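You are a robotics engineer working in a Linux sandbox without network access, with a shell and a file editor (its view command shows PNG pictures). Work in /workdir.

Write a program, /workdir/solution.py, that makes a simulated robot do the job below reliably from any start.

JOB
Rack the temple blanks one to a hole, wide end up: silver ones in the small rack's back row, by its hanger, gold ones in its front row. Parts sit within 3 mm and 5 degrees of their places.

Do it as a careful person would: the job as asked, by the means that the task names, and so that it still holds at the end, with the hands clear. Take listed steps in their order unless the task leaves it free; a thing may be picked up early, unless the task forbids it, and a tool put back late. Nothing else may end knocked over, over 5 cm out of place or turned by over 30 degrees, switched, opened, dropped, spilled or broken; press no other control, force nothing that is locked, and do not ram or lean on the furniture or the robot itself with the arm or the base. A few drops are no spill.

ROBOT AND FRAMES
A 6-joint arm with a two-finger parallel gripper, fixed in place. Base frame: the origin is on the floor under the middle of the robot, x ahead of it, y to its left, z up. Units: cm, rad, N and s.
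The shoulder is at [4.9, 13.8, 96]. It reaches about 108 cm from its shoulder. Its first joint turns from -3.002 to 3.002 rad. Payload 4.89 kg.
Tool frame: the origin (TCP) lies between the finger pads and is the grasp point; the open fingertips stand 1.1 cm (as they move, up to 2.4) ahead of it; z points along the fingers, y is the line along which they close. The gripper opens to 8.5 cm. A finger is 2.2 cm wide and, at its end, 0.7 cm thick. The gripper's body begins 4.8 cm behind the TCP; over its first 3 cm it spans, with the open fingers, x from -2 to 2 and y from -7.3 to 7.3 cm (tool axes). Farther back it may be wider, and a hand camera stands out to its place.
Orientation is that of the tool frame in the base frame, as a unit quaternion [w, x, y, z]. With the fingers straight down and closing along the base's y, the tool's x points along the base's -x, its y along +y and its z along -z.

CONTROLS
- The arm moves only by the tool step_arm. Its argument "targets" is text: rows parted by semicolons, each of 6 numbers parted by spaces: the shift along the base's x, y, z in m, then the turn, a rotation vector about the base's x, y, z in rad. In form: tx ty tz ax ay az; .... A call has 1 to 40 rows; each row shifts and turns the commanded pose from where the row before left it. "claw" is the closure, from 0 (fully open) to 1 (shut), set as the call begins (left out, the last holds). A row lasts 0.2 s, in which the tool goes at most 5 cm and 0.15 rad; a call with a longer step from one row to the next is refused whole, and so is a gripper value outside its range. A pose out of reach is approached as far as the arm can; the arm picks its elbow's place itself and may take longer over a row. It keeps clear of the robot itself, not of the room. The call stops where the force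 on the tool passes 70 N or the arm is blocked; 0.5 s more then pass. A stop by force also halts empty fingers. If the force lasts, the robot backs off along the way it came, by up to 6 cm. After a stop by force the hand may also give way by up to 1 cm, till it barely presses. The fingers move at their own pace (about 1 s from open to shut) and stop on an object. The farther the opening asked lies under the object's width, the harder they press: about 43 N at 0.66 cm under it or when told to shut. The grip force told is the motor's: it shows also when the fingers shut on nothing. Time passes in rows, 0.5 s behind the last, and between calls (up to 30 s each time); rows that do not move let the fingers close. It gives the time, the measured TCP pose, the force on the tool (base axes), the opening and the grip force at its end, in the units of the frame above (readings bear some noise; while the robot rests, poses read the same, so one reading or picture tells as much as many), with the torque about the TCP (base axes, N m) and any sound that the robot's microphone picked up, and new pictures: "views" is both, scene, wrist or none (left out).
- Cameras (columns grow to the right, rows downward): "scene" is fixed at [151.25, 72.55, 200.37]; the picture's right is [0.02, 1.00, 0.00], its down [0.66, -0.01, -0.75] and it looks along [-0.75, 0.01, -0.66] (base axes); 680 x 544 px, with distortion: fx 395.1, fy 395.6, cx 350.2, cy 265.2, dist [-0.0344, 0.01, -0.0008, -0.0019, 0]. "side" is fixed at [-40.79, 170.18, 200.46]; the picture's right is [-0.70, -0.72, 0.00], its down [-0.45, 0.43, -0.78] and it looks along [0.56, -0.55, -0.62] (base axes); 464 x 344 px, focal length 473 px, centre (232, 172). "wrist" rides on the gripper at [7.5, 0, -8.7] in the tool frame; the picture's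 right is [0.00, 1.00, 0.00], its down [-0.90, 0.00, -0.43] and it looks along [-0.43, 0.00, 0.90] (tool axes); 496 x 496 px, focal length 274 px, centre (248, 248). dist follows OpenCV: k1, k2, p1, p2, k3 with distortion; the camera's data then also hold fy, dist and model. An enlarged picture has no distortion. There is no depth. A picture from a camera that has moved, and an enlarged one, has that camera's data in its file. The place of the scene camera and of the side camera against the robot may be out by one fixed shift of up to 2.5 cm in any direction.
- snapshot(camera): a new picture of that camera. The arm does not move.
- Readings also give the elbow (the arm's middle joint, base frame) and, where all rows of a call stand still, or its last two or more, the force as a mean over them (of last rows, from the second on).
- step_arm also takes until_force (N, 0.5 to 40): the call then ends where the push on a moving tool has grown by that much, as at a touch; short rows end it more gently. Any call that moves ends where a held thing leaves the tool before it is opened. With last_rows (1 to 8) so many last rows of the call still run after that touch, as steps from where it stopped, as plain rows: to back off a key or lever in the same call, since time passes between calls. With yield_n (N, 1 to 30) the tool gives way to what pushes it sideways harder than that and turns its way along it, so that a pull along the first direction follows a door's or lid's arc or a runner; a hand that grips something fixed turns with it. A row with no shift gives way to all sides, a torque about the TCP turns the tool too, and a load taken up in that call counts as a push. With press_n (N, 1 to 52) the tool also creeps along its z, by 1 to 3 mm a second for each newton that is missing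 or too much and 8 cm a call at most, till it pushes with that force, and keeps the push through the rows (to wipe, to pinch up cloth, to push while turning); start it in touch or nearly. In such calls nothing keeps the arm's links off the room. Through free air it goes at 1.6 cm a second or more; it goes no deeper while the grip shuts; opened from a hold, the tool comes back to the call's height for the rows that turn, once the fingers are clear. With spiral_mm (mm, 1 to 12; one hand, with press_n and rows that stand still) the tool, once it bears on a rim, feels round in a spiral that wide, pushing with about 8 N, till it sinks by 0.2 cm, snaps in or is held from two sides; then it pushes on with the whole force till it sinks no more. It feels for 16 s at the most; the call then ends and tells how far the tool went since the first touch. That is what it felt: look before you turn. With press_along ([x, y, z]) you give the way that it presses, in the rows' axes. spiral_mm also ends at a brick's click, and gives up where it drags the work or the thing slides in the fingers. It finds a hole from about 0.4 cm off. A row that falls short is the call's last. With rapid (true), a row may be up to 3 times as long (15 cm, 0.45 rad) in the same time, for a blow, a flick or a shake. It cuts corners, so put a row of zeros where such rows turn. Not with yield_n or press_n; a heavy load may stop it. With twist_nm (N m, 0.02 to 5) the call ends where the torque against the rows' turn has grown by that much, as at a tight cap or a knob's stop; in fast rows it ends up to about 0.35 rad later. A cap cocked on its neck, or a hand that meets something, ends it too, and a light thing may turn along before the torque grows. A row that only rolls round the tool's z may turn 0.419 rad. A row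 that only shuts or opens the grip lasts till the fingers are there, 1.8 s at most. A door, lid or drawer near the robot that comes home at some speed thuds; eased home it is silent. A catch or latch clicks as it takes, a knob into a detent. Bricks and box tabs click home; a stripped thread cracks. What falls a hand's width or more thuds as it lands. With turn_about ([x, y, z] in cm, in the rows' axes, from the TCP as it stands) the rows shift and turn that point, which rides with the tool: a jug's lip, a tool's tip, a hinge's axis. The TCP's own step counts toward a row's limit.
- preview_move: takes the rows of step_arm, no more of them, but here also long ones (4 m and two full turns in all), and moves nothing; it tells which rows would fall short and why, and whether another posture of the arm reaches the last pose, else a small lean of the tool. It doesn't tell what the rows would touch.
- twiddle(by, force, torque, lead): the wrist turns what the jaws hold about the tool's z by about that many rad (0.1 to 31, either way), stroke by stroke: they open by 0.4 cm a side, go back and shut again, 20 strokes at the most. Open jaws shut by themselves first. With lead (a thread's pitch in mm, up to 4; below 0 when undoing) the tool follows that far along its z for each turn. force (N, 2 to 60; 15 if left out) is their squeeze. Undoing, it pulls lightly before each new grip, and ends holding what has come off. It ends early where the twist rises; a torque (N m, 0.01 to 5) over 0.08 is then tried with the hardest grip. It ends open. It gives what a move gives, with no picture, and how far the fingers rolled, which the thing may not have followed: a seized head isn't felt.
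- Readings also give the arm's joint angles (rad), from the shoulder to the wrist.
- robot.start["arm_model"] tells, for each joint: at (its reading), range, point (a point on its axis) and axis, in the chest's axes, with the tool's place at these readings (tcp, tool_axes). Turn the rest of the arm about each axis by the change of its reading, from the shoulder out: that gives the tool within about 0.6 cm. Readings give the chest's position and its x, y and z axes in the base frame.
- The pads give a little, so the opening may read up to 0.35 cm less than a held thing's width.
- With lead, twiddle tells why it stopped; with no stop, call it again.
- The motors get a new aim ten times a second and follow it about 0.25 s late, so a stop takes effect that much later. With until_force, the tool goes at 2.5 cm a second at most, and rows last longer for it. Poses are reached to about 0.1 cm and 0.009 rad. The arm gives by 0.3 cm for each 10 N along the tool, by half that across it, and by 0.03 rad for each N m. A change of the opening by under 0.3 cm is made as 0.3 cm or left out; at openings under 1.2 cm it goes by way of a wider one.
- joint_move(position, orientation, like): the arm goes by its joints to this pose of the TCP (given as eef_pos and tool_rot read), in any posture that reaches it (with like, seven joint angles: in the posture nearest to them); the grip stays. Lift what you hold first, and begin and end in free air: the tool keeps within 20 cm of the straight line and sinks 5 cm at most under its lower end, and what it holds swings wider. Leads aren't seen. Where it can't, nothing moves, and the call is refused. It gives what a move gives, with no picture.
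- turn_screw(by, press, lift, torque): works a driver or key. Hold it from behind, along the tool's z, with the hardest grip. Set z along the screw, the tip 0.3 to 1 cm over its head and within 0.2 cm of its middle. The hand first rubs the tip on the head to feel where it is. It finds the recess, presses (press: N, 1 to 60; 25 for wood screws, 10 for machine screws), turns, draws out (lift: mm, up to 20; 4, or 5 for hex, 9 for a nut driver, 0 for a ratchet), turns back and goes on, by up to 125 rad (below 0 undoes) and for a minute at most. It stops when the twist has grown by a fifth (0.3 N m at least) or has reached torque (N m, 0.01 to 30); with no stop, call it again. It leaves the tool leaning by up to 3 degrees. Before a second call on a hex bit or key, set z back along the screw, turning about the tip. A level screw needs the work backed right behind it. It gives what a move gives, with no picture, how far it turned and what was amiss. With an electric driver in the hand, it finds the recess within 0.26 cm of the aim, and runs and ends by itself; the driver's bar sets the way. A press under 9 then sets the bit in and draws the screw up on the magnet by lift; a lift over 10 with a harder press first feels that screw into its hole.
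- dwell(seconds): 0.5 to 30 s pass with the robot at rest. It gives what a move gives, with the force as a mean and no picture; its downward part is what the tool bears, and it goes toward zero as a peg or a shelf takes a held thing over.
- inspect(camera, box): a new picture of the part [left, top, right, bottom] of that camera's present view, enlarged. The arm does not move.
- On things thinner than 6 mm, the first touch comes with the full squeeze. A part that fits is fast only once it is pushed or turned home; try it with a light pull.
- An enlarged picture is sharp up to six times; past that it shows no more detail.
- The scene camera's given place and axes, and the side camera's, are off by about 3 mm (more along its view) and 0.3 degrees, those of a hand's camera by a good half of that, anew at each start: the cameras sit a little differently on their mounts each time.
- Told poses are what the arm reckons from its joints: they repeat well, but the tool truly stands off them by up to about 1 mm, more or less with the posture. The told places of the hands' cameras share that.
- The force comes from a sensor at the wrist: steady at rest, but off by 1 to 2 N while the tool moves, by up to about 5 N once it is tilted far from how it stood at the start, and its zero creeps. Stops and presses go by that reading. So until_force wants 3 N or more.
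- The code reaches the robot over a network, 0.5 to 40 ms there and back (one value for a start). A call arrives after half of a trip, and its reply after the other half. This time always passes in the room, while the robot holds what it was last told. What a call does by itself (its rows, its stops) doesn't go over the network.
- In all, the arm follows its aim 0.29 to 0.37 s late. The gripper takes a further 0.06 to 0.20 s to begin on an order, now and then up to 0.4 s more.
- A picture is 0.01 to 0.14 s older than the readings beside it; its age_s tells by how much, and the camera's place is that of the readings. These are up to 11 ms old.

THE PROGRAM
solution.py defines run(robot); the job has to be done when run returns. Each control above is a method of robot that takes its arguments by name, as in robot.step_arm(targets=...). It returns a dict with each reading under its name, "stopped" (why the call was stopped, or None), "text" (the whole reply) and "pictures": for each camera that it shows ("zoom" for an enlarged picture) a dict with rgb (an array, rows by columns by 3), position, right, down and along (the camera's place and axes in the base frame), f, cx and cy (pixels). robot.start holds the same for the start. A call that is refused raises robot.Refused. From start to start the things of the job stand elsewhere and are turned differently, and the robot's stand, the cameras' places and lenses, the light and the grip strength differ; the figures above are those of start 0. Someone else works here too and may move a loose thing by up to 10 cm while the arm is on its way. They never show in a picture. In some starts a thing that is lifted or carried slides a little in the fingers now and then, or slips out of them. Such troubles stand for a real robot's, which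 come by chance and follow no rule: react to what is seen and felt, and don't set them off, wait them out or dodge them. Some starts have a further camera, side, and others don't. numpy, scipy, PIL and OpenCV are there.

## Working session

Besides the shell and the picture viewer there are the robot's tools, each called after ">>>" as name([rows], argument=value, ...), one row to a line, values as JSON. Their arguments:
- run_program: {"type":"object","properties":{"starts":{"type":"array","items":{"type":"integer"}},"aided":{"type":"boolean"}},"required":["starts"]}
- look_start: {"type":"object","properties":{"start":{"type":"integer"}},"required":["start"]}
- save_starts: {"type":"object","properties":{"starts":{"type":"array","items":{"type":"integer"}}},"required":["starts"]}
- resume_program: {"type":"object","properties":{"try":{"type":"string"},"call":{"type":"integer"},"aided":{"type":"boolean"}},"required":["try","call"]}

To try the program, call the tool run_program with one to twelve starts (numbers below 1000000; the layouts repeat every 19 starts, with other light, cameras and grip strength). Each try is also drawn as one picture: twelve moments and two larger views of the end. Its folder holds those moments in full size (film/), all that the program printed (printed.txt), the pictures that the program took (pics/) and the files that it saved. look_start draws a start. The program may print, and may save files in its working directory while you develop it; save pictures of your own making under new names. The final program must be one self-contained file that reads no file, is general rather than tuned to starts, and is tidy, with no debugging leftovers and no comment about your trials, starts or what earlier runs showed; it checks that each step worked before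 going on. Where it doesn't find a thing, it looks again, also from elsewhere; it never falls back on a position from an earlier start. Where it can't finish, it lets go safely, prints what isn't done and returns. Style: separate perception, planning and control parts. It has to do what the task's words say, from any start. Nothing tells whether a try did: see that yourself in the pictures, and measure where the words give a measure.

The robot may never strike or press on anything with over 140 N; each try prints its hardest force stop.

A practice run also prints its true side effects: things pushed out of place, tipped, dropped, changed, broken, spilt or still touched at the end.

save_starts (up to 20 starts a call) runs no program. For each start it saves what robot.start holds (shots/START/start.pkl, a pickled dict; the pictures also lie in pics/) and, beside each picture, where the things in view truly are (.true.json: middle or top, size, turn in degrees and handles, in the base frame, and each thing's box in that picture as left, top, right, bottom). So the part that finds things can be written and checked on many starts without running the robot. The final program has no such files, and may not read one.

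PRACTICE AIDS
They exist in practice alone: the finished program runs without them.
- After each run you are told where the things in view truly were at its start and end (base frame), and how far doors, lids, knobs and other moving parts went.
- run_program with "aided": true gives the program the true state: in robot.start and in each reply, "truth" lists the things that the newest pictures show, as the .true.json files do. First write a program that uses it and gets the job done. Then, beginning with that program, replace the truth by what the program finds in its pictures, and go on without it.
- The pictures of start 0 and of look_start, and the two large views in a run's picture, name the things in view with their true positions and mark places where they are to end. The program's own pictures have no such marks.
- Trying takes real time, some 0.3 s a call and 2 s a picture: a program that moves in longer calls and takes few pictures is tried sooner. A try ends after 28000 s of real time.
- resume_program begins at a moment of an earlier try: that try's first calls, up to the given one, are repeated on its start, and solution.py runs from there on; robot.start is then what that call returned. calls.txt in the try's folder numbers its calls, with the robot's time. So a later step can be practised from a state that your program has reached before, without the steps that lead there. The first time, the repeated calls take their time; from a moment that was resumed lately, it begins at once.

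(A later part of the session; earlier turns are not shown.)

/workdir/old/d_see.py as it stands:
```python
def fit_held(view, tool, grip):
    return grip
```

```bash
cd /workdir; cat src/d_see.py src/e_plan.py
```

```text
def jumps_along(view, pose, s, calm):
    """How abruptly the colour changes along a blank, on the strip that is calmest over the `calm` part."""
    strips = view.colours(pose.outer([[[x, t, 0.0] for x in s] for t in np.linspace(-0.2, 0.2, 9)]))
    shade = gaussian_filter1d(np.log(cv2.blur(strips, (1, 3))[1:-1] + 40), 2.5, axis=1)
    jumps = np.pad(np.linalg.norm(shade[:, 12:] - shade[:, :-12], axis=2), ((0, 0), (6, 6)))
    return jumps[(jumps[:, calm] ** 2).sum(1).argmin()]


def first_peak(values, least):
    """The index of the first peak over `least`; the last index if there is none."""
    peaks = np.flatnonzero((values[:-1] > least) & (values[:-1] >= values[1:]))
    return peaks[0] if len(peaks) else len(values) - 1


def held_ends(view, pose):
    """Where along a held blank's expected axis its tip and its wide end appear."""
    s = np.arange(6.5, -7.0, -0.02)
    shaft = s < NECK - 0.8
    jumps = jumps_along(view, pose, s, shaft & (s > -4.4))
    return s[first_peak(jumps * shaft, 0.15)], s[np.argmax(jumps * (s > NECK + 0.9))]


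def fit_held(view, tool, grip):
    """The pose in the tool frame of a blank held by its wide end, which may have slid and turned."""
    pose = tool @ grip
    tip, top = along(pose, np.subtract(held_ends(view, pose), ENDS_SEEN_AHEAD))
    sight = unit(tip - view.camera.p)
    nearest = view.camera.p + sight * ((top - view.camera.p) @ sight)
    tip = nearest + sight * np.sqrt(max(4 * HALF_LENGTH ** 2 - np.sum((top - nearest) ** 2), 0))
    axis = unit(top - tip)
    return centred(tool.inverse() @ Pose((top + tip) / 2, axes_from(axis, unit(np.cross(axis, pose.R[:, 1])))))


def find_top(view, axes, tops):
    """Of several points, the one at which the view shows the top of a standing blank; or None.

    It is seen from above and in front of its flat, as an even face under a glinting edge.
    """
    def shade(lengths, sides, depth):
        offsets = [[s, t, depth] for s in lengths for t in sides]
        return np.log(view.colours(tops[:, None] + offsets @ axes.T) + 20)

    across, down, face = (-0.22, 0, 0.22), np.linspace(-1.2, -0.3, 5), THICKNESS / 2
    edge = np.maximum(shade([0], across, 0.0), shade([0], across, 0.1))
    glint = np.clip(edge - shade([-0.35], across, face), 0, 0.5)[..., 0]
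    sides = [np.linalg.norm(shade(down, [0.28 * k], face) - shade(down, [0.52 * k], face), axis=-1) for k in (-1, 1)]
    uneven = np.ptp(shade(down, (-0.28, 0.28), face)[..., 0], axis=1)
    score = (glint.min(1) + glint.mean(1)) / 2 + 2 * np.minimum(sides, 0.3).mean((0, 2)) - np.minimum(uneven, 0.6)
    return tops[score.argmax()], score.max()


# ======================================================================================
# Planning
# ======================================================================================

JOINTS = [0, 1, 3, 4, 5, 6]     # the arm's six joints among the seven readings
NARROW, RELEASE = 1.5, 1.35     # openings: to pass between blanks, to let go in the rack
ABOVE = 4.0                     # from where a lying blank is looked at and approached
HOVER = 1.8                     # of a carried blank's tip over the rack's plate
ROOM = 1.5                      # clearance kept on the way
SLACK = 0.2                     # clearance kept beside the fingertips
DEEP, SHALLOW = 0.8, 0.1        # how far the fingertips go under a shaft's middle
SLANTS = (0.3, 0.45, 0.6, 0.8, 1.0, 1.3)    # of a look from above: its reach over its height
LEAN = (-0.08, -0.45)           # a racked blank's tip and top, when its edge leans on the hole's rim


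class Arm:
    """The arm's kinematics, in the posture (elbow up, wrist unflipped) that it starts in."""

    def __init__(self, start):
        model = start["arm_model"]
        chest = Pose(np.array(start["chest position"]), np.array(start["chest axes"]).T)
        self.rest = np.array(model["at"])[JOINTS]
        self.points = chest.outer(np.array(model["point"])[JOINTS])
        self.axes = unit(np.array(model["axis"])[JOINTS]) @ chest.R.T
        self.skews = np.cross(np.eye(3), self.axes[:, None])
        self.rest_tool = chest @ Pose(np.array(model["tcp"]), np.array(model["tool_axes"]).T)
        self.low, self.high = np.array(model["range"])[JOINTS].T + [[0.05], [-0.05]]
        self.low[2] = 0.33                      # not quite stretched
        self.low[4], self.high[4] = 0.35, 2.8   # away from the wrist's singular postures

    def chain(self, q):
        """The tool's pose, and a point on each joint's axis with its direction."""
        angles = (q - self.rest)[:, None, None]
        turns = np.eye(3) + np.sin(angles) * self.skews + (1 - np.cos(angles)) * self.skews @ self.skews
        R, p, points, axes = np.eye(3), np.zeros(3), [], []
        for point, axis, rotation in zip(self.points, self.axes, turns):
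            points.append(R @ point + p)
            axes.append(R @ axis)
            R = R @ rotation
            p = points[-1] - R @ point
        return Pose(p, R) @ self.rest_tool, np.array(points), np.array(axes)

    def converge(self, pose, q):
        errors = [np.inf] * 3
        while len(errors) < 33:
            tool, points, axes = self.chain(q)
            error = np.concatenate([pose.p - tool.p, 30 * turn_between(tool.R, pose.R)])
            errors.append(np.linalg.norm(error))
            if errors[-1] < 0.02:
                return q
            if errors[-1] > 0.97 * errors[-4]:
                break
            jacobian = np.vstack([np.cross(axes, tool.p - points).T, 30 * axes.T])
            step = jacobian.T @ np.linalg.solve(jacobian @ jacobian.T + 0.3 * np.eye(6), error)
            q = q + step * min(1.0, 0.4 / np.abs(step).max())
            q[2] = max(q[2], 0.2)
        return None

    def solve(self, pose, near=None):
        """Joint angles for a pose, continuing from `near` if given; None if out of reach."""
        if near is None:
            seed = self.rest + np.eye(6)[0] * (azimuth(pose.p) - azimuth(self.rest_tool.p))
            seeds = [np.append(seed[:5], roll) for roll in np.arange(-2, 2) * np.pi / 2]
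            q = self.converge(pose, max(seeds, key=lambda s: np.sum(self.chain(s)[0].R * pose.R)))
            if q is not None:
                q[5] = (q[5] + np.pi) % (2 * np.pi) - np.pi
        else:
            q = self.converge(pose, near)
        return q if q is not None and (q >= self.low).all() and (q <= self.high).all() else None

    def link_beads(self, q):
        _, points, axes = self.chain(q)
        elbow, first, second, third = points[2:]
        across, down = unit(second - first), unit(third - second - axes[5] * ((third - second) @ axes[5]))
        crossing = third - axes[5] * ((third - second) @ axes[5])
        return np.vstack([beads(elbow, first, 4.4), beads(first - 2.5 * across, second, 4.4),
                          beads(second - 2.5 * down, crossing, 4.4),
                          beads(crossing - 2.5 * axes[5], crossing + 14.5 * axes[5], 4.3)])


def beads(start, end, radius):
    """A capsule as a row of spheres: x, y, z and radius."""
    count = int(np.linalg.norm(np.subtract(end, start)) / (0.6 * radius)) + 2
    return np.column_stack([np.linspace(start, end, count), np.full(count, radius)])


def placed(pose, spheres):
    return np.column_stack([pose.outer(spheres[:, :3]), spheres[:, 3]])


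def hand_beads(opening):
    """Spheres in the tool frame: those of the fingertips, and those of the rest of the hand."""
    h, back = opening / 2, (TIPS_SHUT - TIPS_OPEN) * (opening / FULL_OPENING) ** 2
    knuckle = 5.6 + 0.25 * h
    tips = [beads([x, h + 0.35, -1.0 - back], [x, h + 0.35, 2.04 - back], 0.35) for x in (-0.75, 0, 0.75)]
    tips.append(beads([0, h + 0.75, -1.5 - back], [0, h + 0.75, 1.1 - back], 0.7))
    links = [beads([0, h + 1.0, -1.2 - back], [0, h + 2.55, -2.65 - back], 0.85),
             beads([0, h + 2.55, -2.9 - back], [0, knuckle - 0.3, -6.5], 1.1),
             beads([0, knuckle - 0.3, -6.5], [0, 3, -8.35], 1.1)]
    links += [beads([x, h + 0.7, -2.3 - back], [x, 1.3, -7.5], 1.0) for x in (-1, 1)]
    body = [beads([8.2, 0, -10.3], [8.2, 0, -10.3], 2.2), beads([4, 0, -12], [8, 0, -11], 1.2),
            beads([-4, 0, -9.6], [-4, 0, -10.4], 2.6)]
    mirror = np.array([1, -1, 1, 1])
    return np.vstack(tips + [b * mirror for b in tips]), np.vstack(links + [b * mirror for b in links] + body)


FINGERTIPS = np.array(list(itertools.product(
    np.linspace(-PAD_HALF_WIDTH, PAD_HALF_WIDTH, 7), np.outer((-1, 1), (0.25, 0.75, 1.1, 1.45)).ravel(),
    TIPS_SHUT - np.array([0, 0.7, 1.4]))))      # the space that they sweep in shutting from NARROW


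def box_gap(spheres, pose, low, high):
    local = pose.inner(spheres[:, :3])
    beyond = np.maximum(np.array(low) - local, local - np.array(high))
    distance = np.linalg.norm(np.maximum(beyond, 0), axis=1) + np.minimum(beyond.max(1), 0)
    return (distance - spheres[:, 3]).min()


def rod_gap(spheres, starts, ends, radius):
    offsets, spans = spheres[:, None, :3] - starts, ends - starts
    t = np.clip((offsets * spans).sum(-1) / (spans * spans).sum(-1), 0, 1)
    return (np.linalg.norm(offsets - t[..., None] * spans, axis=-1) - spheres[:, 3:]).min() - radius


class Cell:
    """What is known of the workplace."""

    def __init__(self):
        self.bench = BENCH_GUESS
        self.rack = None
        self.boards = []
        self.lying = []                         # blanks still to be racked
        self.filled = {}                        # (row, place) of each racked blank: its swing

    def hole(self, slot):
        return self.rack.outer(HOLES[slot])

    def rack_gap(self, spheres):
        if self.rack is None:
            return (spheres[:, 2] - spheres[:, 3]).min() - (self.bench + PLATE_HEIGHT + HANGER[:, 2].max())
        hanger, braces = self.rack.outer(HANGER), self.rack.outer(BRACES)
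        return min(box_gap(spheres, self.rack, [-7.5, -4.7, -PLATE_HEIGHT], [7.5, 4.7, 0.2]),
                   box_gap(spheres, self.rack, [-7.6, -6.2, -PLATE_HEIGHT], [7.6, 7.4, 1.2 - PLATE_HEIGHT]),
                   rod_gap(spheres, hanger[:-1], hanger[1:], 0.38), rod_gap(spheres, braces[:-1], braces[1:], 0.25))

    def low_gap(self, spheres):
        """To the bench, the boards with the blanks on them, and the racked blanks."""
        gaps = [(spheres[:, 2] - spheres[:, 3]).min() - self.bench]
        gaps += [box_gap(spheres, board, [*-BOARD_HALF, 0], [*BOARD_HALF, RIB_HEIGHT + THICKNESS])
                 for board in self.boards]
        if self.filled:
            feet = np.array([self.hole(slot) for slot in self.filled])
            gaps.append(rod_gap(spheres, feet, feet + UP * (2 * HALF_LENGTH - HOLE_DEPTH - 0.4), 0.5))
        return min(gaps)

    def obstructs(self, points, besides):
        """Whether any point is in the bench, a board or a lying blank besides the given one."""
        blocks = [(board, *BOARD_HALF, BASE_HEIGHT) for board in self.boards]
        blocks += [(board.moved(board.R[:, 1] * y), BOARD_HALF[0], RIB_HALF_WIDTH, RIB_HEIGHT)
                   for board in self.boards for y in RIBS]
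        for pose in (blank.pose for blank in self.lying if blank is not besides):
            blocks += [(pose, HALF_LENGTH, SHAFT_WIDTH / 2, THICKNESS / 2),
                       (Pose(along(pose, (HALF_LENGTH + NECK) / 2), pose.R), (HALF_LENGTH - NECK) / 2,
                        HEAD_WIDTH / 2, THICKNESS / 2)]
        return points[:, 2].min() < self.bench or any(
            within(points, pose, x + SLACK, y + SLACK, top).any() for pose, x, y, top in blocks)

    def missing(self):
        return len(ROW_OF) * HOLES.shape[1] - len(self.filled) - len(self.lying)

    def room(self, points, besides):
        """How far, level-wise, each point is from the lying blanks besides the given one."""
        others = [np.full((1, 3), 1e3)] + [axis_points(blank.pose) for blank in self.lying if blank is not besides]
        return np.linalg.norm((points[:, None] - np.vstack(others))[..., :2], axis=-1).min(1)

    def covered(self, blank):
        """Whether another blank lies across it."""
        for other in self.lying:
            points = axis_points(other.pose)
            crossing = points[within(points, blank.pose, HALF_LENGTH, SHAFT_WIDTH)]
            if other is not blank and len(crossing) and blank.pose.inner(crossing)[:, 2].mean() > 0.1:
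                return True
        return False

    def lane(self, board, x, angle):
        """The pose of a blank laid across a board's ribs."""
        return board @ flat_pose([x, np.mean(RIBS), ON_RIBS], angle) @ flat_pose([-BETWEEN_RIBS, 0, 0], 0)

    def on_ribs(self, pose):
        """Whether a blank at this pose lies level and squarely across the ribs of a board."""
        between = along(pose, BETWEEN_RIBS)
        level_there = np.abs(along(pose, [-HALF_LENGTH, HALF_LENGTH])[:, 2] - self.bench - ON_RIBS).max() < 0.2
        return level_there and any(
            within(between, board.moved(board.R[:, 1] * np.mean(RIBS)), BOARD_HALF[0] - 0.7, 0.8)
            and abs(pose.R[:, 0] @ board.R[:, 0]) < 0.3 for board in self.boards)

    def exposure(self, points):
        """How bad a fall would be from each point: onto the rack, or nearer to the bench's edge."""
        front = min([self.rack.inner(corners(board, *BOARD_HALF))[:, 1].min() for board in self.boards] + [-14])
        return 2.0 * within(points, self.rack, 9, 6.5) + np.maximum(front - self.rack.inner(points)[:, 1], 0)


def grip_pose(lean, s, sink):
    """A blank's pose in the tool frame, its tip on the camera's side and `lean` ahead.

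    The tool's axis meets it at `s`; the fingertips' lowest corners go `sink` beyond its middle.
    """
    cos, sin = np.cos(lean), np.sin(lean)
    axes = axes_from(np.array([-cos, 0, -sin]), np.array([sin, 0, -cos]))
    depth = (sink - PAD_HALF_WIDTH * abs(sin)) / cos
    return Pose(np.array([0, 0, TIPS_SHUT - depth]) - s * axes[:, 0], axes)


HEAD_GRIPS = [grip_pose(lean, 4.7, 0.92) for lean in np.radians((25, 28, 22, 31, 19, 35))]


def lifted(tool, height):
    """The tool's pose higher up, but in the plane between its fingers."""
    across = tool.R[:, 1]
    return tool.moved(height * unit(UP - across * across[2]))


def rolled(pose, angle):
    return Pose(pose.p, pose.R @ turn([angle, 0.0, 0.0]))


@dataclass(frozen=True)
class Take:
    """A way to take a lying blank; the hand may come from its side (`roll`) or off centre (`aside`)."""
    grip: Pose
    width: float
    roll: float = 0.0
    aside: float = 0.0
    shallow: bool = False

    def tool(self, pose):
        return rolled(pose, self.roll) @ self.grip.moved([0, self.aside, 0]).inverse()


@dataclass(frozen=True)
class Racking:
    """A way to put a blank into a slot: its flat is turned by `swing` from the rack's front."""
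    slot: tuple
    grip: Pose
    swing: float
    standoff: float


def looking(place, target, forward):
    """The tool's pose that puts its camera at `place`, with the fingers towards `forward`."""
    along = unit(target - place)
    down = unit(forward - along * (forward @ along))
    axes = axes_from(np.cross(down, along), along) @ CAMERA_AXES.T
    return Pose(place - axes @ CAMERA_PLACE, axes)


class Planner:
    def __init__(self, arm, cell):
        self.arm, self.cell = arm, cell
        self.failed = []                        # tool poses that couldn't be reached or were of no use

    def tried(self, tool):
        return any(np.allclose(tool.p, pose.p, atol=0.3) and np.allclose(tool.R, pose.R, atol=0.04)
                   for pose in self.failed)

    def gap(self, pose, q, shape):
        """The clearance of the whole arm; `shape` holds the spheres that ride with the tool."""
        spheres = np.vstack([placed(pose, shape), self.arm.link_beads(q)])
        return min(self.cell.rack_gap(spheres), self.cell.low_gap(spheres))

    @staticmethod
    def shape(opening, grip=None):
        held = [] if grip is None else [placed(grip, beads([-4.8, 0, 0], [4.8, 0, 0], 0.4))]
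        return np.vstack([*hand_beads(opening), *held])

    def work_margin(self, poses, opening):
        """How well the arm fits at poses in which the fingertips are at work; below 0 it doesn't."""
        tips, rest = hand_beads(opening)
        q, margin = None, np.inf
        for pose in poses:
            q = self.arm.solve(pose, q)
            if q is None:
                return -np.inf
            links = self.arm.link_beads(q)
            margin = min(margin, self.cell.rack_gap(placed(pose, tips)) - 0.2,
                         self.cell.rack_gap(placed(pose, rest)) - 0.6, self.cell.low_gap(placed(pose, rest)) - 0.3,
                         self.cell.rack_gap(links) - 1.2, self.cell.low_gap(links) - 1.2)
        return margin

    def leg(self, start, end, shape, need):
        """Poses from one set of joint angles to another with the TCP on a line; None if not clear."""
        a, b = self.arm.chain(start)[0], self.arm.chain(end)[0]
        count = int(max(np.linalg.norm(b.p - a.p) / 2.0, np.abs(end - start).max() / 0.1)) + 1
        poses = []
        for t in np.arange(1, count + 1) / count:
            guide = start + t * (end - start)
            pose = Pose(a.p + t * (b.p - a.p), self.arm.chain(guide)[0].R)
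            q = self.arm.solve(pose, guide)
            if q is None or self.gap(pose, q, shape) < need:
                return None
            poses.append(pose)
        return poses

    def route(self, q, goal, opening, grip=None):
        """The shortest clear way to a pose, as legs of poses, with up to two stops between."""
        shape, here, end = self.shape(opening, grip), self.arm.chain(q)[0], self.arm.solve(goal)
        if end is None:
            return None
        need = min(ROOM, self.gap(here, q, shape) - 0.1, self.gap(goal, end, shape) - 0.1)
        retreats = [(0, 4), (4, 1), (4, 7), (9, 3), (9, 12), (15, 7), (15, 20), (24, 14), (24, 28)]

        def stops(pose, joints):
            poses = [pose.moved(UP * up - level(pose.p) * back) for back, up in retreats]
            options = [(pose, joints)] + [(p, self.arm.solve(p, joints)) for p in poses]
            return [(p, j) for p, j in options if j is not None and (j is joints or self.gap(p, j, shape) >= need)]

        first, last, legs = stops(here, q), stops(goal, end), {}

        def cost(pair):
            bends = [(pose @ grip if grip else pose).p for pose in (here, first[pair[0]][0], last[pair[1]][0], goal)]
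            total = 3 * np.count_nonzero(pair)
            for a, b in zip(bends, bends[1:]):
                total += np.linalg.norm(b - a) * (1 + (self.cell.exposure(np.linspace(a, b, 20)).mean() if grip else 0))
            return total

        for i, j in sorted(itertools.product(range(len(first)), range(len(last))), key=cost):
            joints = [q] + [first[i][1]] * (i > 0) + [last[j][1]] * (j > 0) + [end]
            way = []
            for a, b in zip(joints, joints[1:]):
                key = (a.tobytes(), b.tobytes())
                if key not in legs:
                    legs[key] = self.leg(a, b, shape, need)
                if legs[key] is None:
                    break
                way.append(legs[key])
            else:
                return way[:-1] + [way[-1][:-1] + [goal]]
        return None

    def viewpoint(self, target, forward, opening, heights, slants=SLANTS):
        """A pose that shows a point from above and in front, ahead of the fingers; or None."""
        shape = self.shape(opening)
        for slant, height in itertools.product(slants, heights):
            place = target + height * (UP - slant * forward)
            pose = looking(place, place + turn(np.cross(forward, UP) * 0.25) @ (target - place), forward)
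            q = self.arm.solve(pose)
            if q is not None and self.gap(pose, q, shape) > ROOM and not self.tried(pose):
                return pose
        return None

    def upright(self, slot, swing):
        forward = self.cell.rack.R @ np.array([np.sin(swing), np.cos(swing), 0.0])
        return Pose(self.cell.hole(slot) + UP * (HALF_LENGTH - HOLE_DEPTH), axes_from(UP, -forward))

    def seat(self, slot, swing):
        """Where a blank is let go. It can't stand free, and edgewise it has the least way to fall."""
        return leaning(self.upright(slot, swing), (LEAN[0], 0), (LEAN[1], 0))

    def hover(self, racking):
        """The tool's pose from which the held blank and the rack are looked at."""
        seat = self.seat(racking.slot, racking.swing)
        return (seat @ racking.grip.inverse()).moved(UP * (HOLE_DEPTH + HOVER) + seat.R[:, 2] * racking.standoff)

    def racking(self, slot, grip):
        """How a blank so held can go into a slot, or None.

        The hand comes slantwise from the row's empty end, so that its fingers end short of the
        neighbour.
        """
        swings = (50, 46, 42) if slot[0] == ROW_OF["silver"] else (55, 50, 46, 60, 42)
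        for swing in np.radians(swings):
            seat = self.seat(slot, swing)
            low = seat @ grip.inverse()
            poses = [low.moved(UP * (HOLE_DEPTH + HOVER)), low.moved(UP * 3.5), low, low.moved(seat.R[:, 2] * 2.5)]
            if self.work_margin(poses, RELEASE) < 0:
                continue
            for standoff in (6.0, 3.0, 0.0):
                racking = Racking(slot, grip, swing, standoff)
                hover = self.hover(racking)
                q = self.arm.solve(hover)
                if q is not None and self.gap(hover, q, self.shape(HEAD_WIDTH, grip)) > 0.7 and not self.tried(hover):
                    return racking
        return None

    def rackings(self, slot):
        """The ways into a slot, one for each lean of a grip on the wide end."""
        return [way for way in (self.racking(slot, grip) for grip in HEAD_GRIPS) if way]

    def extraction(self, pose):
        """A grip on the wide end of a standing blank with which the hand can draw it out, or None."""
        for grip in HEAD_GRIPS:
            tool = pose @ grip.inverse()
            poses = [tool.moved(pose.R[:, 2] * 3 + UP), tool, tool.moved(UP * (HOLE_DEPTH + HOVER))]
            fingers = placed(tool, hand_beads(NARROW)[0])
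            if self.work_margin(poses, NARROW) >= 0 and self.cell.low_gap(fingers) > -0.5 and not self.tried(poses[0]):
                return grip
        return None

    def fits(self, tool, blank):
        """Whether the hand can come down to this pose round a blank."""
        return (not self.cell.obstructs(tool.outer(FINGERTIPS), blank) and not self.tried(lifted(tool, ABOVE))
                and self.work_margin([lifted(tool, ABOVE), tool], NARROW) >= 0)

    def direct(self, pose, rackings, blank):
        """The first racking whose grip also takes a blank lying at this pose, or None."""
        return next((way for way in rackings if self.fits(pose @ way.grip.inverse(), blank)), None)

    def lanes(self, blank):
        """The free poses across the ribs of the boards, the squarest first."""
        options = itertools.product((0, 7, -7, 12, -12), self.cell.boards, (90, -90), range(-10, 11))
        lanes = [self.cell.lane(board, x, np.radians(side + skew)) for skew, board, side, x in options]
        return [lane for lane in lanes if self.cell.room(along(lane, np.linspace(-6.5, 6.5, 14)), blank).min() > 2.1]

    def places(self, rackings, blank):
        """Free lanes, the nearest first; where there are rackings, those from which one is possible."""
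        places = []
        for lane in self.lanes(blank):
            known = any(np.linalg.norm(lane.p - place.p) < 2.5 and lane.R[:, 0] @ place.R[:, 0] > 0 for place in places)
            if not known and (not rackings or self.direct(lane, rackings, blank)):
                places.append(lane)
        return sorted(places, key=lambda place: np.linalg.norm(place.p - blank.pose.p))

    def place_for(self, grip, places, blank):
        return next((place for place in places if self.fits(place @ grip.inverse(), blank)), None)

    def staging(self, blank, places):
        """How to take a blank by its shaft, and at which of the places to lay it; or None."""
        grips = [(grip_pose(lean, 0.0, sink) @ flat_pose([0, 0, 0], flip) @ flat_pose([-s, 0, 0], 0), sink)
                 for sink, s, lean, flip in itertools.product(
                     (DEEP, SHALLOW), (-0.4, 0.8, -2.0, 1.9, -3.4),
                     np.radians((0, -10, 10, -20, 20, -30, 30, -40, 40)), (0.0, np.pi))]
        for roll, aside in ((0, 0), (0, 0.3), (0, -0.3), (0.2, 0), (-0.2, 0), (0.4, 0), (-0.4, 0)):
            takes = [Take(grip, SHAFT_WIDTH, roll, aside, sink == SHALLOW) for grip, sink in grips]
            for take in takes:
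                place = self.fits(take.tool(blank.pose), blank) and self.place_for(take.grip, places, blank)
                if place:
                    return take, place
                if place is None:
                    grips = [(grip, sink) for grip, sink in grips if grip is not take.grip]
        return None

    def nudge(self, blanks, least_gain):
        """A pose for the shut fingertips on one of the blanks, and a shift that drags it clear; or None."""
        cell, options = self.cell, []
        for blank, side, distance in itertools.product(blanks, (-1, 1), (1.0, 1.5, 2.0, 2.5)):
            away, points = side * blank.pose.R[:, 1], axis_points(blank.pose)
            before, after = (np.minimum(cell.room(points + d * away, blank), 2.5).mean() for d in (0, distance))
            if after - before >= least_gain:
                options.append((after - before - 0.05 * distance, blank, away, distance))
        for _, blank, away, distance in sorted(options, key=lambda option: -option[0]):
            for s, lean, flip in itertools.product((-0.7, 1.5, -2.9), np.radians((0, 20, -20, 35, -35)), (0.0, np.pi)):
                grip = grip_pose(lean, 0.0, -THICKNESS / 2) @ flat_pose([0, 0, 0], flip) @ flat_pose([-s, 0, 0], 0)
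                tool = (blank.pose @ grip.inverse()).moved(0.6 * away)
                footprint = along(blank.pose, np.linspace(s - 1.1, s + 1.1, 5))[:, None] + np.outer((0, 0.6, 1.2), away)
                poses = [tool.moved(UP * ABOVE), tool, tool.moved(distance * away)]
                if (cell.room(footprint.reshape(-1, 3), blank).min() > 0.35 and not self.tried(poses[0])
                        and self.work_margin(poses, 0.0) >= 0):
                    return tool, distance * away
        return None

    def crowd(self, blanks):
        """The blanks that lie close to any of these, and these themselves."""
        points = np.vstack([axis_points(blank.pose) for blank in blanks])
        return [other for other in self.cell.lying if within(points, other.pose, HALF_LENGTH + 1.5, 2.0).any()]
```

```bash
cd /workdir; cat src/f_ctl.py src/g_job.py
```

```text
# ======================================================================================
# Control
# ======================================================================================

def tool_pose(reading):
    w, x, y, z = reading["tool_rot"]
    return Pose(np.array(reading["eef_pos"]), Rotation.from_quat([x, y, z, w]).as_matrix())


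class Hand:
    """The robot's controls, in terms of poses."""

    def __init__(self, robot):
        self.robot, self.reading = robot, robot.start
        self.offset = np.zeros(3)               # of the hand's camera from its told place
        self.opening = robot.start["width"]     # as last ordered

    @property
    def pose(self):
        return tool_pose(self.reading)

    @property
    def joints(self):
        return np.array(self.reading["joint angles"])[JOINTS]

    @property
    def width(self):
        return self.reading["width"]

    def holds(self):
        return self.opening == 0 and self.width > 0.15

    def run_rows(self, rows, **options):
        text = ";".join(" ".join(f"{value:.6f}" for value in row) for row in rows)
        self.reading = self.robot.step_arm(targets=text, **options)
        return not self.reading["stopped"]

    def follow(self, legs, step=4.5, **options):
        """Go through the poses of each leg, pausing at its end. False if the arm was stopped."""
        course = []
        for leg in legs:
            corners = [course[-1] if course else self.pose] + leg
            spans = [(b.p - a.p, turn_between(a.R, b.R)) for a, b in zip(corners, corners[1:])]
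            ends = np.cumsum([0] + [max(np.linalg.norm(d) / step, np.linalg.norm(r) / 0.135, 1e-6) for d, r in spans])
            for at in np.linspace(0, ends[-1], int(ends[-1]) + 2)[1:]:
                k = min(np.searchsorted(ends, at), len(spans)) - 1
                t = (at - ends[k]) / (ends[k + 1] - ends[k])
                course.append(Pose(corners[k].p + t * spans[k][0], turn(t * spans[k][1]) @ corners[k].R))
            course.append(course[-1])
        for first in range(0, len(course), 39):
            poses = [self.pose] + course[first:first + 39]
            rows = [[*(b.p - a.p) / 100, *turn_between(a.R, b.R)] for a, b in zip(poses, poses[1:])]
            if not self.run_rows(rows, **options):
                return False
        return True

    def line(self, goal, step=2.0, **options):
        return self.follow([[goal]], step, **options)

    def lower(self, goal, beyond=0.0, short=0.2):
        """Go down to a pose, or `beyond` it until a touch. False if held up more than `short` over it."""
        for _ in range(4):
            height, held = self.pose.p[2], self.holds()
            self.line(goal.moved(-UP * beyond), 0.4, until_force=3.5)
            if self.pose.p[2] < goal.p[2] + short:
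                return True
            if height - self.pose.p[2] < 0.25 or held != self.holds():
                break
        return False

    def rise(self, height):
        return self.line(self.pose.moved(UP * height))

    def settle(self, goal, points, tolerance):
        """Correct the pose until the tool's `points` are level-wise within the tolerance."""
        for _ in range(6):
            if np.linalg.norm((self.pose.outer(points) - goal.outer(points))[:, :2], axis=1).max() <= tolerance:
                return
            self.line(goal)

    def open_to(self, opening):
        self.opening = opening
        self.run_rows([np.zeros(6)], claw=1 - opening / FULL_OPENING)

    def look(self):
        return View(self.robot.snapshot(camera="wrist")["pictures"]["wrist"], self.offset)

    def zoom(self, points):
        """An enlarged picture of the part of the hand camera's view that holds the points."""
        start = self.robot.start
        view = View(start["pictures"]["wrist"], self.offset)
        uv = np.clip(view.project(tool_pose(start).outer(self.pose.inner(points))), 0, view.size)
        side = int(np.clip(np.ptp(uv, axis=0).max(), view.size.min() / 6, view.size.min()))
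        left, top = np.clip((uv.min(0) + uv.max(0) - side) / 2, 0, view.size - side).astype(int).tolist()
        reply = self.robot.inspect(camera="wrist", box=[left, top, left + side, top + side])
        return View(reply["pictures"]["zoom"], self.offset)


# ======================================================================================
# The job
# ======================================================================================

MOST_STEPS, MOST_SETBACKS, MOST_TRIES = 400, 60, 4
SCAN_HALF = 14.0                # of the square that one look at the bench takes in
MOST_SLIP = 0.45                # of a held blank's tip, for it still to find its hole
MOST_LEAN = (0.72, 0.5)         # of a racked blank's top: in all, and flatwise


class Setback(Exception):
    """A step didn't work; the job goes on after a new look."""


class Job:
    def __init__(self, robot):
        self.robot, self.hand, self.cell = robot, Hand(robot), Cell()
        self.planner = Planner(Arm(robot.start), self.cell)
        self.held = self.grip = None            # the blank in the hand, as it was taken, and its pose there
        self.rack_known = False
        self.doubts = []                        # spots to be looked at before going on
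        self.looked = []                        # spots that have been looked at
        self.search = None                      # spots left to be searched for a missing blank
        self.tries = Counter()                  # of getting each slot filled

    def travel(self, goal):
        hand = self.hand
        way = self.planner.route(hand.joints, goal, hand.width, self.grip)
        arrived = way and hand.follow(way) and np.linalg.norm(hand.pose.p - goal.p) < 1.0
        self.check_hold()
        if not arrived:
            self.planner.failed.append(goal)
            self.rack_known &= not way
            raise Setback("the arm was stopped on its way" if way else "there is no clear way for the arm")

    def check_hold(self):
        if self.held and not self.hand.holds():
            self.doubts.append((self.hand.pose @ self.grip).p)
            self.held = self.grip = self.search = None
            self.hand.open_to(NARROW)
            raise Setback("a blank slipped out of the fingers")

    # ---- looking ----

    def rack_targets(self):
        """Where to look for the rack: where it stood, by the boards in the fixed cameras, all over."""
        seen = [spot_boards(View(picture), self.cell.bench)
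                for name, picture in self.robot.start["pictures"].items() if name != "wrist"]
        last = [self.cell.rack.p - UP * PLATE_HEIGHT] if self.cell.rack else []
        pairs = [np.mean(spots, 0) for spots in seen if len(spots) == 2 and np.linalg.norm(spots[0] - spots[1]) < 65]
        sweep = [75 * heading(angle) + UP * self.cell.bench for angle in np.radians((0, 40, -40, 80, -80))]
        return last + pairs + [spot for spots in seen for spot in spots] + sweep

    def locate_rack(self):
        hand, cell = self.hand, self.cell
        for target in self.rack_targets():
            pose = self.planner.viewpoint(target, level(target), hand.width, (44, 48))
            if pose is None:
                continue
            self.travel(pose)
            view = hand.look()
            rack = find_rack(view, target, cell.bench, 30)
            offset = rack and (hand.offset if cell.rack else camera_offset(view, hand.pose, hand.width))
            if offset is None:
                continue
            hand.offset = offset
            rack = find_rack(hand.zoom(corners(rack, 10, 10)), rack.p, cell.bench, 3)
            if rack:
                if cell.rack is None:
                    cell.bench = rack.p[2] - PLATE_HEIGHT
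                    self.doubts += spot_boards(view, cell.bench)
                    hand.open_to(NARROW)
                cell.rack, self.rack_known = rack, True
                return
        raise Setback("the rack was not found")

    def update_rack(self, view):
        cell = self.cell
        rack = refind_rack(view, cell.rack)
        if rack is None or np.linalg.norm(rack.p - cell.rack.p) > 1.0:
            self.rack_known = False
            raise Setback("the rack is not where it was")
        cell.rack = rack

    def look_from(self, spot, angle, heights, slants=SLANTS):
        """Go to where a spot shows from a side, at `angle` from the rack's front. False if out of reach."""
        forward = turn(UP * angle) @ self.cell.rack.R[:, 1]
        pose = self.planner.viewpoint(spot, forward, self.hand.width, heights, slants)
        if pose:
            self.travel(pose)
        return bool(pose)

    def note_boards(self, view, spot, blanks):
        cell = self.cell
        for board in find_boards(view, spot, cell.bench):
            earlier = [old for old in cell.boards if np.linalg.norm(old.p - board.p) < 15]
            hints = [old.R[:, 1] for old in earlier] or [
                blank.pose.R[:, 0] for blank in blanks if within(blank.pose.p, board, *BOARD_HALF)]
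            if hints:
                flip = np.pi * (np.sum(hints, 0) @ board.R[:, 1] < 0)
                cell.boards = [old for old in cell.boards if old not in earlier] + [board @ flat_pose([0, 0, 0], flip)]
            moved = not any(np.linalg.norm(old.p - board.p) < 1.0 for old in earlier)
            if moved and all(np.linalg.norm((board.p - other)[:2]) > 5 for other in [spot] + self.doubts):
                self.doubts.append(board.p)

    def place_on_ribs(self, view, blank):
        """The true pose of a blank that looks as if it lay squarely on the ribs; or None."""
        pose = Pose(view.at_height(blank.pose.p, self.cell.bench + ON_RIBS), blank.pose.R)
        if abs(pose.p[2] - blank.pose.p[2]) < 0.8 and self.cell.on_ribs(pose):
            return refind_blank([view], pose, 0.15, 0.05)
        return None

    def place_stray(self, first, blank):
        """The true pose of a blank that may lie anyhow, by a second look from elsewhere; or None."""
        pose = blank.pose
        across, sight = self.cell.rack.R.T @ pose.R[:, 1], first.camera.p - pose.p
        heights = self.cell.bench + np.arange(0, PLATE_HEIGHT + 2.5, 0.15)
        for angle in (0, 0.5, -0.5, 1, -1, 1.5, -1.5, 2, -2):
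            parallax = np.multiply(SLANTS, heading(angle + np.pi / 2) @ across) + sight @ pose.R[:, 1] / sight[2]
            if self.look_from(pose.p, angle, (22, 28, 34), np.compress(np.abs(parallax[:4]) > 0.35, SLANTS[:4])):
                second = self.hand.zoom(corners(pose, 8, 4))
                pose = fit_in_depth(first, second, pose, heights)
                return pose if pose and metal_of(second, pose) else None
        return None

    def scan(self, spot):
        """Renew what is known of the boards and the lying blanks round a spot."""
        hand, cell = self.hand, self.cell
        area = Pose(np.array([*spot[:2], cell.bench + ON_RIBS]), cell.rack.R)
        repeats = sum(np.linalg.norm(area.p - earlier) < 6 for earlier in self.looked)
        self.looked.append(area.p)
        if not any(self.look_from(area.p, angle, (28, 34, 42)) for angle in np.roll((0, 0.6, -0.6), -repeats)):
            return
        whole, close = hand.look(), hand.zoom(corners(area, SCAN_HALF, SCAN_HALF))
        seen = find_blanks(close, area, SCAN_HALF)
        self.note_boards(whole, area.p, seen)
        if within(cell.rack.p, area, SCAN_HALF, SCAN_HALF):
            seen += [blank for blank in find_blanks(close, cell.rack.moved(UP * THICKNESS / 2), 10)
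                     if not seen_along(close, seen, blank.pose)]
        found = []
        for blank in seen:
            pose = not crossed(close, blank, seen) and self.place_on_ribs(close, blank) or self.place_stray(close, blank)
            if pose and not any(on_axis(other.pose, pose) for other in found):
                found.append(Blank(pose, blank.colour))
        cell.lying = found + [old for old in cell.lying
                              if not any(on_axis(old.pose, new.pose) for new in found)
                              and not (within(old.pose.p, area, 9, 9) and clear_of_fingers(close, axis_points(old.pose)).all())]

    def look_at_tops(self, spot, swing, slants):
        """A close view of the rack and the tops of its blanks, from in front of their flats; or None."""
        rack = self.cell.rack
        if not self.look_from(spot + UP * 2.0, -swing, (15, 18), slants):
            return None
        view = self.hand.zoom(np.vstack([corners(rack, 6, 3.5), corners(rack.moved(UP * 6), 6, 3.5)]))
        self.update_rack(view)
        return view

    def search_rack(self):
        """Look for a blank that has fallen into a hole, and draw it out."""
        cell, planner = self.cell, self.planner
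        for swing in (0.9, 0.0, -0.9):
            view = self.look_at_tops(cell.rack.p, swing, (1.1, 0.9, 1.4))
            if view:
                tops = plane_grid(cell.rack.moved(UP * STANDING), 6.5, 4.0, 16).reshape(-1, 3)
                for slot, its_swing in cell.filled.items():
                    tops = tops[np.linalg.norm(tops - along(planner.seat(slot, its_swing), HALF_LENGTH), axis=1) > 0.75]
                axes = planner.upright((0, 0), swing).R
                top, score = find_top(view, axes, tops)
                if score > SURE_TOP and self.extract(Pose(top - UP * HALF_LENGTH, axes), "silver"):
                    return

    def search_on(self):
        """Look at the next spot at which a missing blank may be. False if there is none left."""
        cell = self.cell
        if self.search is None:
            last = self.looked[-1] if self.looked else cell.rack.p
            grid = [cell.rack.outer([x, y, 0]) for y in (-12, 2, -26, 18) for x in (0, -18, 18, -36, 36)]
            grid.sort(key=lambda spot: np.linalg.norm(spot - last))
            again = [last] + [board.p for board in cell.boards]
            self.search = again + grid[:4] + [None] + again + grid[4:]
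        if not self.search:
            return False
        spot = self.search.pop(0)
        if spot is None:
            self.search_rack()
        else:
            self.scan(spot)
        return True

    # ---- handling ----

    def confirm(self, blank):
        """Look at a blank from just above it, and renew its record."""
        view = self.hand.look()
        self.cell.lying.remove(blank)
        pose = refind_blank([view], blank.pose, 0.5, 0.15)
        colour = pose and metal_of(view, pose)
        if colour is None:
            self.doubts.append(blank.pose.p)
            self.search = None
            raise Setback("a blank is not where it was")
        self.cell.lying.append(Blank(pose, "gold" if colour == "gold" else blank.colour))
        return self.cell.lying[-1]

    def pick(self, planned, take):
        hand, cell, planner = self.hand, self.cell, self.planner
        above = lifted(take.tool(planned.pose), ABOVE)
        self.travel(above)
        planner.failed.append(above)
        blank = self.confirm(planned)
        goal = take.tool(blank.pose)
        if blank.colour != planned.colour or not np.allclose(goal.R, hand.pose.R, atol=0.2):
            raise Setback("a blank is not as it seemed")
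        if np.linalg.norm(blank.pose.p - planned.pose.p) > 0.4:
            if not planner.fits(goal, blank):
                raise Setback("a blank is not where it was")
            hand.line(lifted(goal, 2.5))
        arrived = hand.lower(goal, beyond=0.3 * take.shallow, short=0.15 if take.shallow else 0.25)
        if arrived:
            if not take.shallow:
                hand.settle(goal, [[0, 0, TIPS_SHUT]], 0.2)
            hand.open_to(0)
        if not hand.holds() or not -0.13 < hand.width - take.width < 0.05:
            on_edge_or_paired = hand.holds()
            hand.open_to(NARROW)
            hand.line(lifted(hand.pose, ABOVE))
            self.doubts.append(blank.pose.p)
            if on_edge_or_paired:
                self.nudge([blank], -np.inf)
            raise Setback("a blank could not be gripped")
        planner.failed.remove(above)
        if len(planner.crowd([blank])) > 1:
            self.doubts.append(blank.pose.p)
        cell.lying.remove(blank)
        self.held, self.grip = blank, centred(hand.pose.inverse() @ rolled(blank.pose, take.roll))
        hand.rise(ABOVE)
        self.check_hold()

    def nudge(self, blanks, least_gain):
        """Drag one of the blanks aside under a fingertip. False if that isn't possible."""
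        hand, way = self.hand, self.planner.nudge(blanks, least_gain)
        if way:
            tool, shift = way
            self.travel(tool.moved(UP * ABOVE))
            self.planner.failed.append(tool.moved(UP * ABOVE))
            self.doubts.append(tool.p)
            hand.open_to(0)
            if hand.lower(tool, beyond=0.5, short=0.5):
                hand.line(hand.pose.moved(shift), 0.4, until_force=12)
            hand.rise(ABOVE)
            hand.open_to(NARROW)
        return bool(way)

    def lay(self, place):
        hand = self.hand
        goal = place @ self.grip.inverse()
        self.travel(lifted(goal, ABOVE))
        arrived = hand.lower(goal, beyond=0.05, short=0.3)
        self.check_hold()
        pose = hand.pose @ self.grip
        hand.open_to(NARROW)
        if arrived:
            self.cell.lying.append(Blank(flat_pose([*pose.p[:2], place.p[2]], azimuth(pose.R[:, 0])), self.held.colour))
        else:
            self.doubts.append(place.p)
        self.held = self.grip = None
        hand.rise(ABOVE)

    def put_down(self):
        """Lay the blank in the hand on a board, if possible where it can be racked from."""
        planner, slot = self.planner, self.next_slot(self.held.colour)
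        for rackings in (slot and planner.rackings(slot), None):
            place = planner.place_for(self.grip, planner.places(rackings, self.held), None)
            if place:
                return self.lay(place)
        spot = planner.drop_spot(self.grip, self.held)
        if spot is None:
            raise Setback("there is no place to lay a blank")
        self.travel(spot)
        self.doubts.append((spot @ self.grip).p)
        self.let_go()

    def check_grip(self, racking):
        """Look at the held blank by the rack, and once more from higher up if it seems to have slipped."""
        hand = self.hand
        for again in (False, True):
            if again:
                hand.rise(2.5)
                self.check_hold()
            grip = fit_held(hand.zoom(corners(hand.pose @ self.grip, 7, 1)), hand.pose, self.grip)
            slip = along(self.grip.inverse() @ grip, -HALF_LENGTH) - along(flat_pose([0, 0, 0], 0), -HALF_LENGTH)
            if -slip[2] < MOST_SLIP * (1 if self.tries[racking.slot] < MOST_TRIES else 3):
                return
        self.grip = grip
        raise Setback("a blank has turned in the fingers")

    def set_down(self, seat):
        """Lower the held blank onto the floor of its hole, again if it doesn't lean as it should."""
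        hand = self.hand
        goal = seat @ self.grip.inverse()
        for attempt in range(4):
            if attempt:
                hand.rise(0.6)
            if not hand.lower(goal, beyond=0.6):
                self.check_hold()
                hand.line(goal.moved(UP * (HOLE_DEPTH + HOVER)))
                raise Setback("a blank did not go into its hole")
            tip, top = seat.inner(along(hand.pose @ self.grip, [-HALF_LENGTH, HALF_LENGTH]))
            if abs(tip[1]) < 0.09 and abs(top[1]) < 0.15 and abs(tip[2]) < 0.12 and abs(top[2] - tip[2]) < 0.15:
                return

    def insert(self, racking):
        hand, planner = self.hand, self.planner
        self.travel(planner.hover(racking))
        view = hand.look()
        self.update_rack(view)
        self.tries[racking.slot] += 1
        self.check_grip(racking)
        colour = metal_of(view, hand.pose @ self.grip, standing=True)
        if colour != self.held.colour:
            self.held = Blank(self.held.pose, colour)
            raise Setback("a blank is not as it seemed")
        seat = planner.seat(racking.slot, racking.swing)
        over = seat.moved(UP * (HOLE_DEPTH + 0.7)) @ self.grip.inverse()
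        hand.line(over)
        hand.settle(over, along(self.grip, [-HALF_LENGTH, HALF_LENGTH]), 0.1)
        self.check_hold()
        self.set_down(seat)
        self.check_hold()
        hand.open_to(RELEASE)
        self.held = self.grip = None
        self.cell.filled[racking.slot] = racking.swing
        hand.line(hand.pose.moved(seat.R[:, 2] * 4 + UP), step=1.0)

    def extract(self, pose, colour):
        """Draw a standing blank out of its hole. False if it can't be got at."""
        hand, grip = self.hand, self.planner.extraction(pose)
        if grip is None:
            return False
        goal = pose @ grip.inverse()
        before = goal.moved(pose.R[:, 2] * 3 + UP)
        self.travel(before)
        hand.open_to(NARROW)
        if hand.line(goal, 0.4, until_force=3.5):
            hand.open_to(0)
        if not hand.holds():
            hand.open_to(NARROW)
            hand.line(before, 1.0)
            return False
        self.held, self.grip = Blank(pose, colour), centred(hand.pose.inverse() @ pose)
        hand.line(hand.pose.moved(UP * (HOLE_DEPTH + HOVER)), 0.6)
        return True

    def check_seat(self, slot, colour):
        """Look at a blank just racked, and take it out again if it stands askew."""
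        cell, swing = self.cell, self.cell.filled[slot]
        for slants in ((1.1, 0.9, 1.4), (0.8, 0.65, 1.6)):
            view = self.look_at_tops(cell.hole(slot), swing, slants)
            upright = self.planner.upright(slot, swing)
            tops = plane_grid(flat_pose(along(upright, HALF_LENGTH), 0), 1.4, 1.4, 25).reshape(-1, 3)
            tops = tops[np.linalg.norm(upright.inner(tops)[:, 1:], axis=1) < 1.4]
            top, score = find_top(view, upright.R, tops) if view else (None, 0.0)
            if score > LIKELY_TOP:
                break
        else:
            return
        lean = upright.inner(top)[1:]
        if (np.linalg.norm(lean) > MOST_LEAN[0] or abs(lean[1]) > MOST_LEAN[1]) and self.tries[slot] < 2 * MOST_TRIES:
            del cell.filled[slot]
            try:
                self.extract(leaning(upright, (0, 0), lean), colour)
            finally:
                if not self.held:
                    cell.filled[slot] = swing
            raise Setback("a blank stood askew in its hole")

    # ---- the order of work ----

    def next_slot(self, colour):
        slots = [(ROW_OF[colour], place) for place in reversed(range(HOLES.shape[1]))]
        return next((slot for slot in slots if slot not in self.cell.filled), None)

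    def rack_one(self, blanks, rackings):
        """Rack the first of the blanks that lies ready for it. False if none does."""
        for blank in blanks:
            racking = self.cell.on_ribs(blank.pose) and self.planner.direct(blank.pose, rackings, blank)
            if racking:
                self.pick(blank, Take(racking.grip, HEAD_WIDTH))
                self.insert(racking)
                self.planner.failed.clear()
                self.check_seat(racking.slot, blank.colour)
                return True
        return False

    def move_one(self, blanks, rackings):
        """Move the first of the blanks that can be taken to a free lane. False if none can."""
        for blank in blanks:
            staging = self.planner.staging(blank, self.planner.places(rackings, blank))
            if staging:
                take, place = staging
                self.pick(blank, take)
                self.lay(place)
                return True
        return False

    def work_on(self, colour, slot):
        """Rack a blank, or bring one nearer to that. False if nothing can be done for the colour."""
        cell, planner = self.cell, self.planner
        blanks = sorted((b for b in cell.lying if b.colour == colour), key=lambda b: np.linalg.norm(b.pose.p))
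        rackings = blanks and planner.rackings(slot)
        if not rackings:
            return False
        free, crowd = [blank for blank in blanks if not cell.covered(blank)], planner.crowd(blanks)
        in_the_way = [blank for blank in crowd if blank not in blanks and not cell.covered(blank)]
        return (self.rack_one(free, rackings) or self.move_one(free, rackings) or self.move_one(in_the_way, None)
                or self.move_one([blank for blank in blanks if blank not in free], rackings)
                or self.nudge(crowd, 0.2) or self.nudge(blanks, -np.inf))

    def step(self):
        """Do the next thing. False if there is nothing left that can be done."""
        if self.held:
            self.put_down()
        elif not self.rack_known:
            self.locate_rack()
        elif self.doubts:
            self.scan(self.doubts.pop(0))
        elif self.cell.missing() <= 0 or not self.search_on():
            slots = {colour: self.next_slot(colour) for colour in ROW_OF}
            return any(self.work_on(colour, slot) or self.search_on() for colour, slot in slots.items() if slot)
        return True

    def let_go(self):
        """Put what is still held on whatever is under it, and draw the hand clear."""
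        hand = self.hand
        if hand.holds():
            hand.lower(hand.pose.moved(UP * (self.cell.bench - hand.pose.p[2])))
            hand.open_to(NARROW)
            hand.rise(ABOVE)
        self.held = self.grip = None

    def report(self):
        for colour, row in ROW_OF.items():
            empty = sum((row, place) not in self.cell.filled for place in range(HOLES.shape[1]))
            print(f"Not done: {empty} holes of the {colour} row are empty." if empty else f"The {colour} row is full.")

    def do(self):
        setbacks = 0
        for _ in range(MOST_STEPS):
            try:
                if setbacks >= MOST_SETBACKS or not self.step():
                    break
            except (Setback, self.robot.Refused) as setback:
                setbacks += 1
                print(f"Setback: {setback}.")
        self.let_go()
        self.report()


def run(robot):
    Job(robot).do()
```

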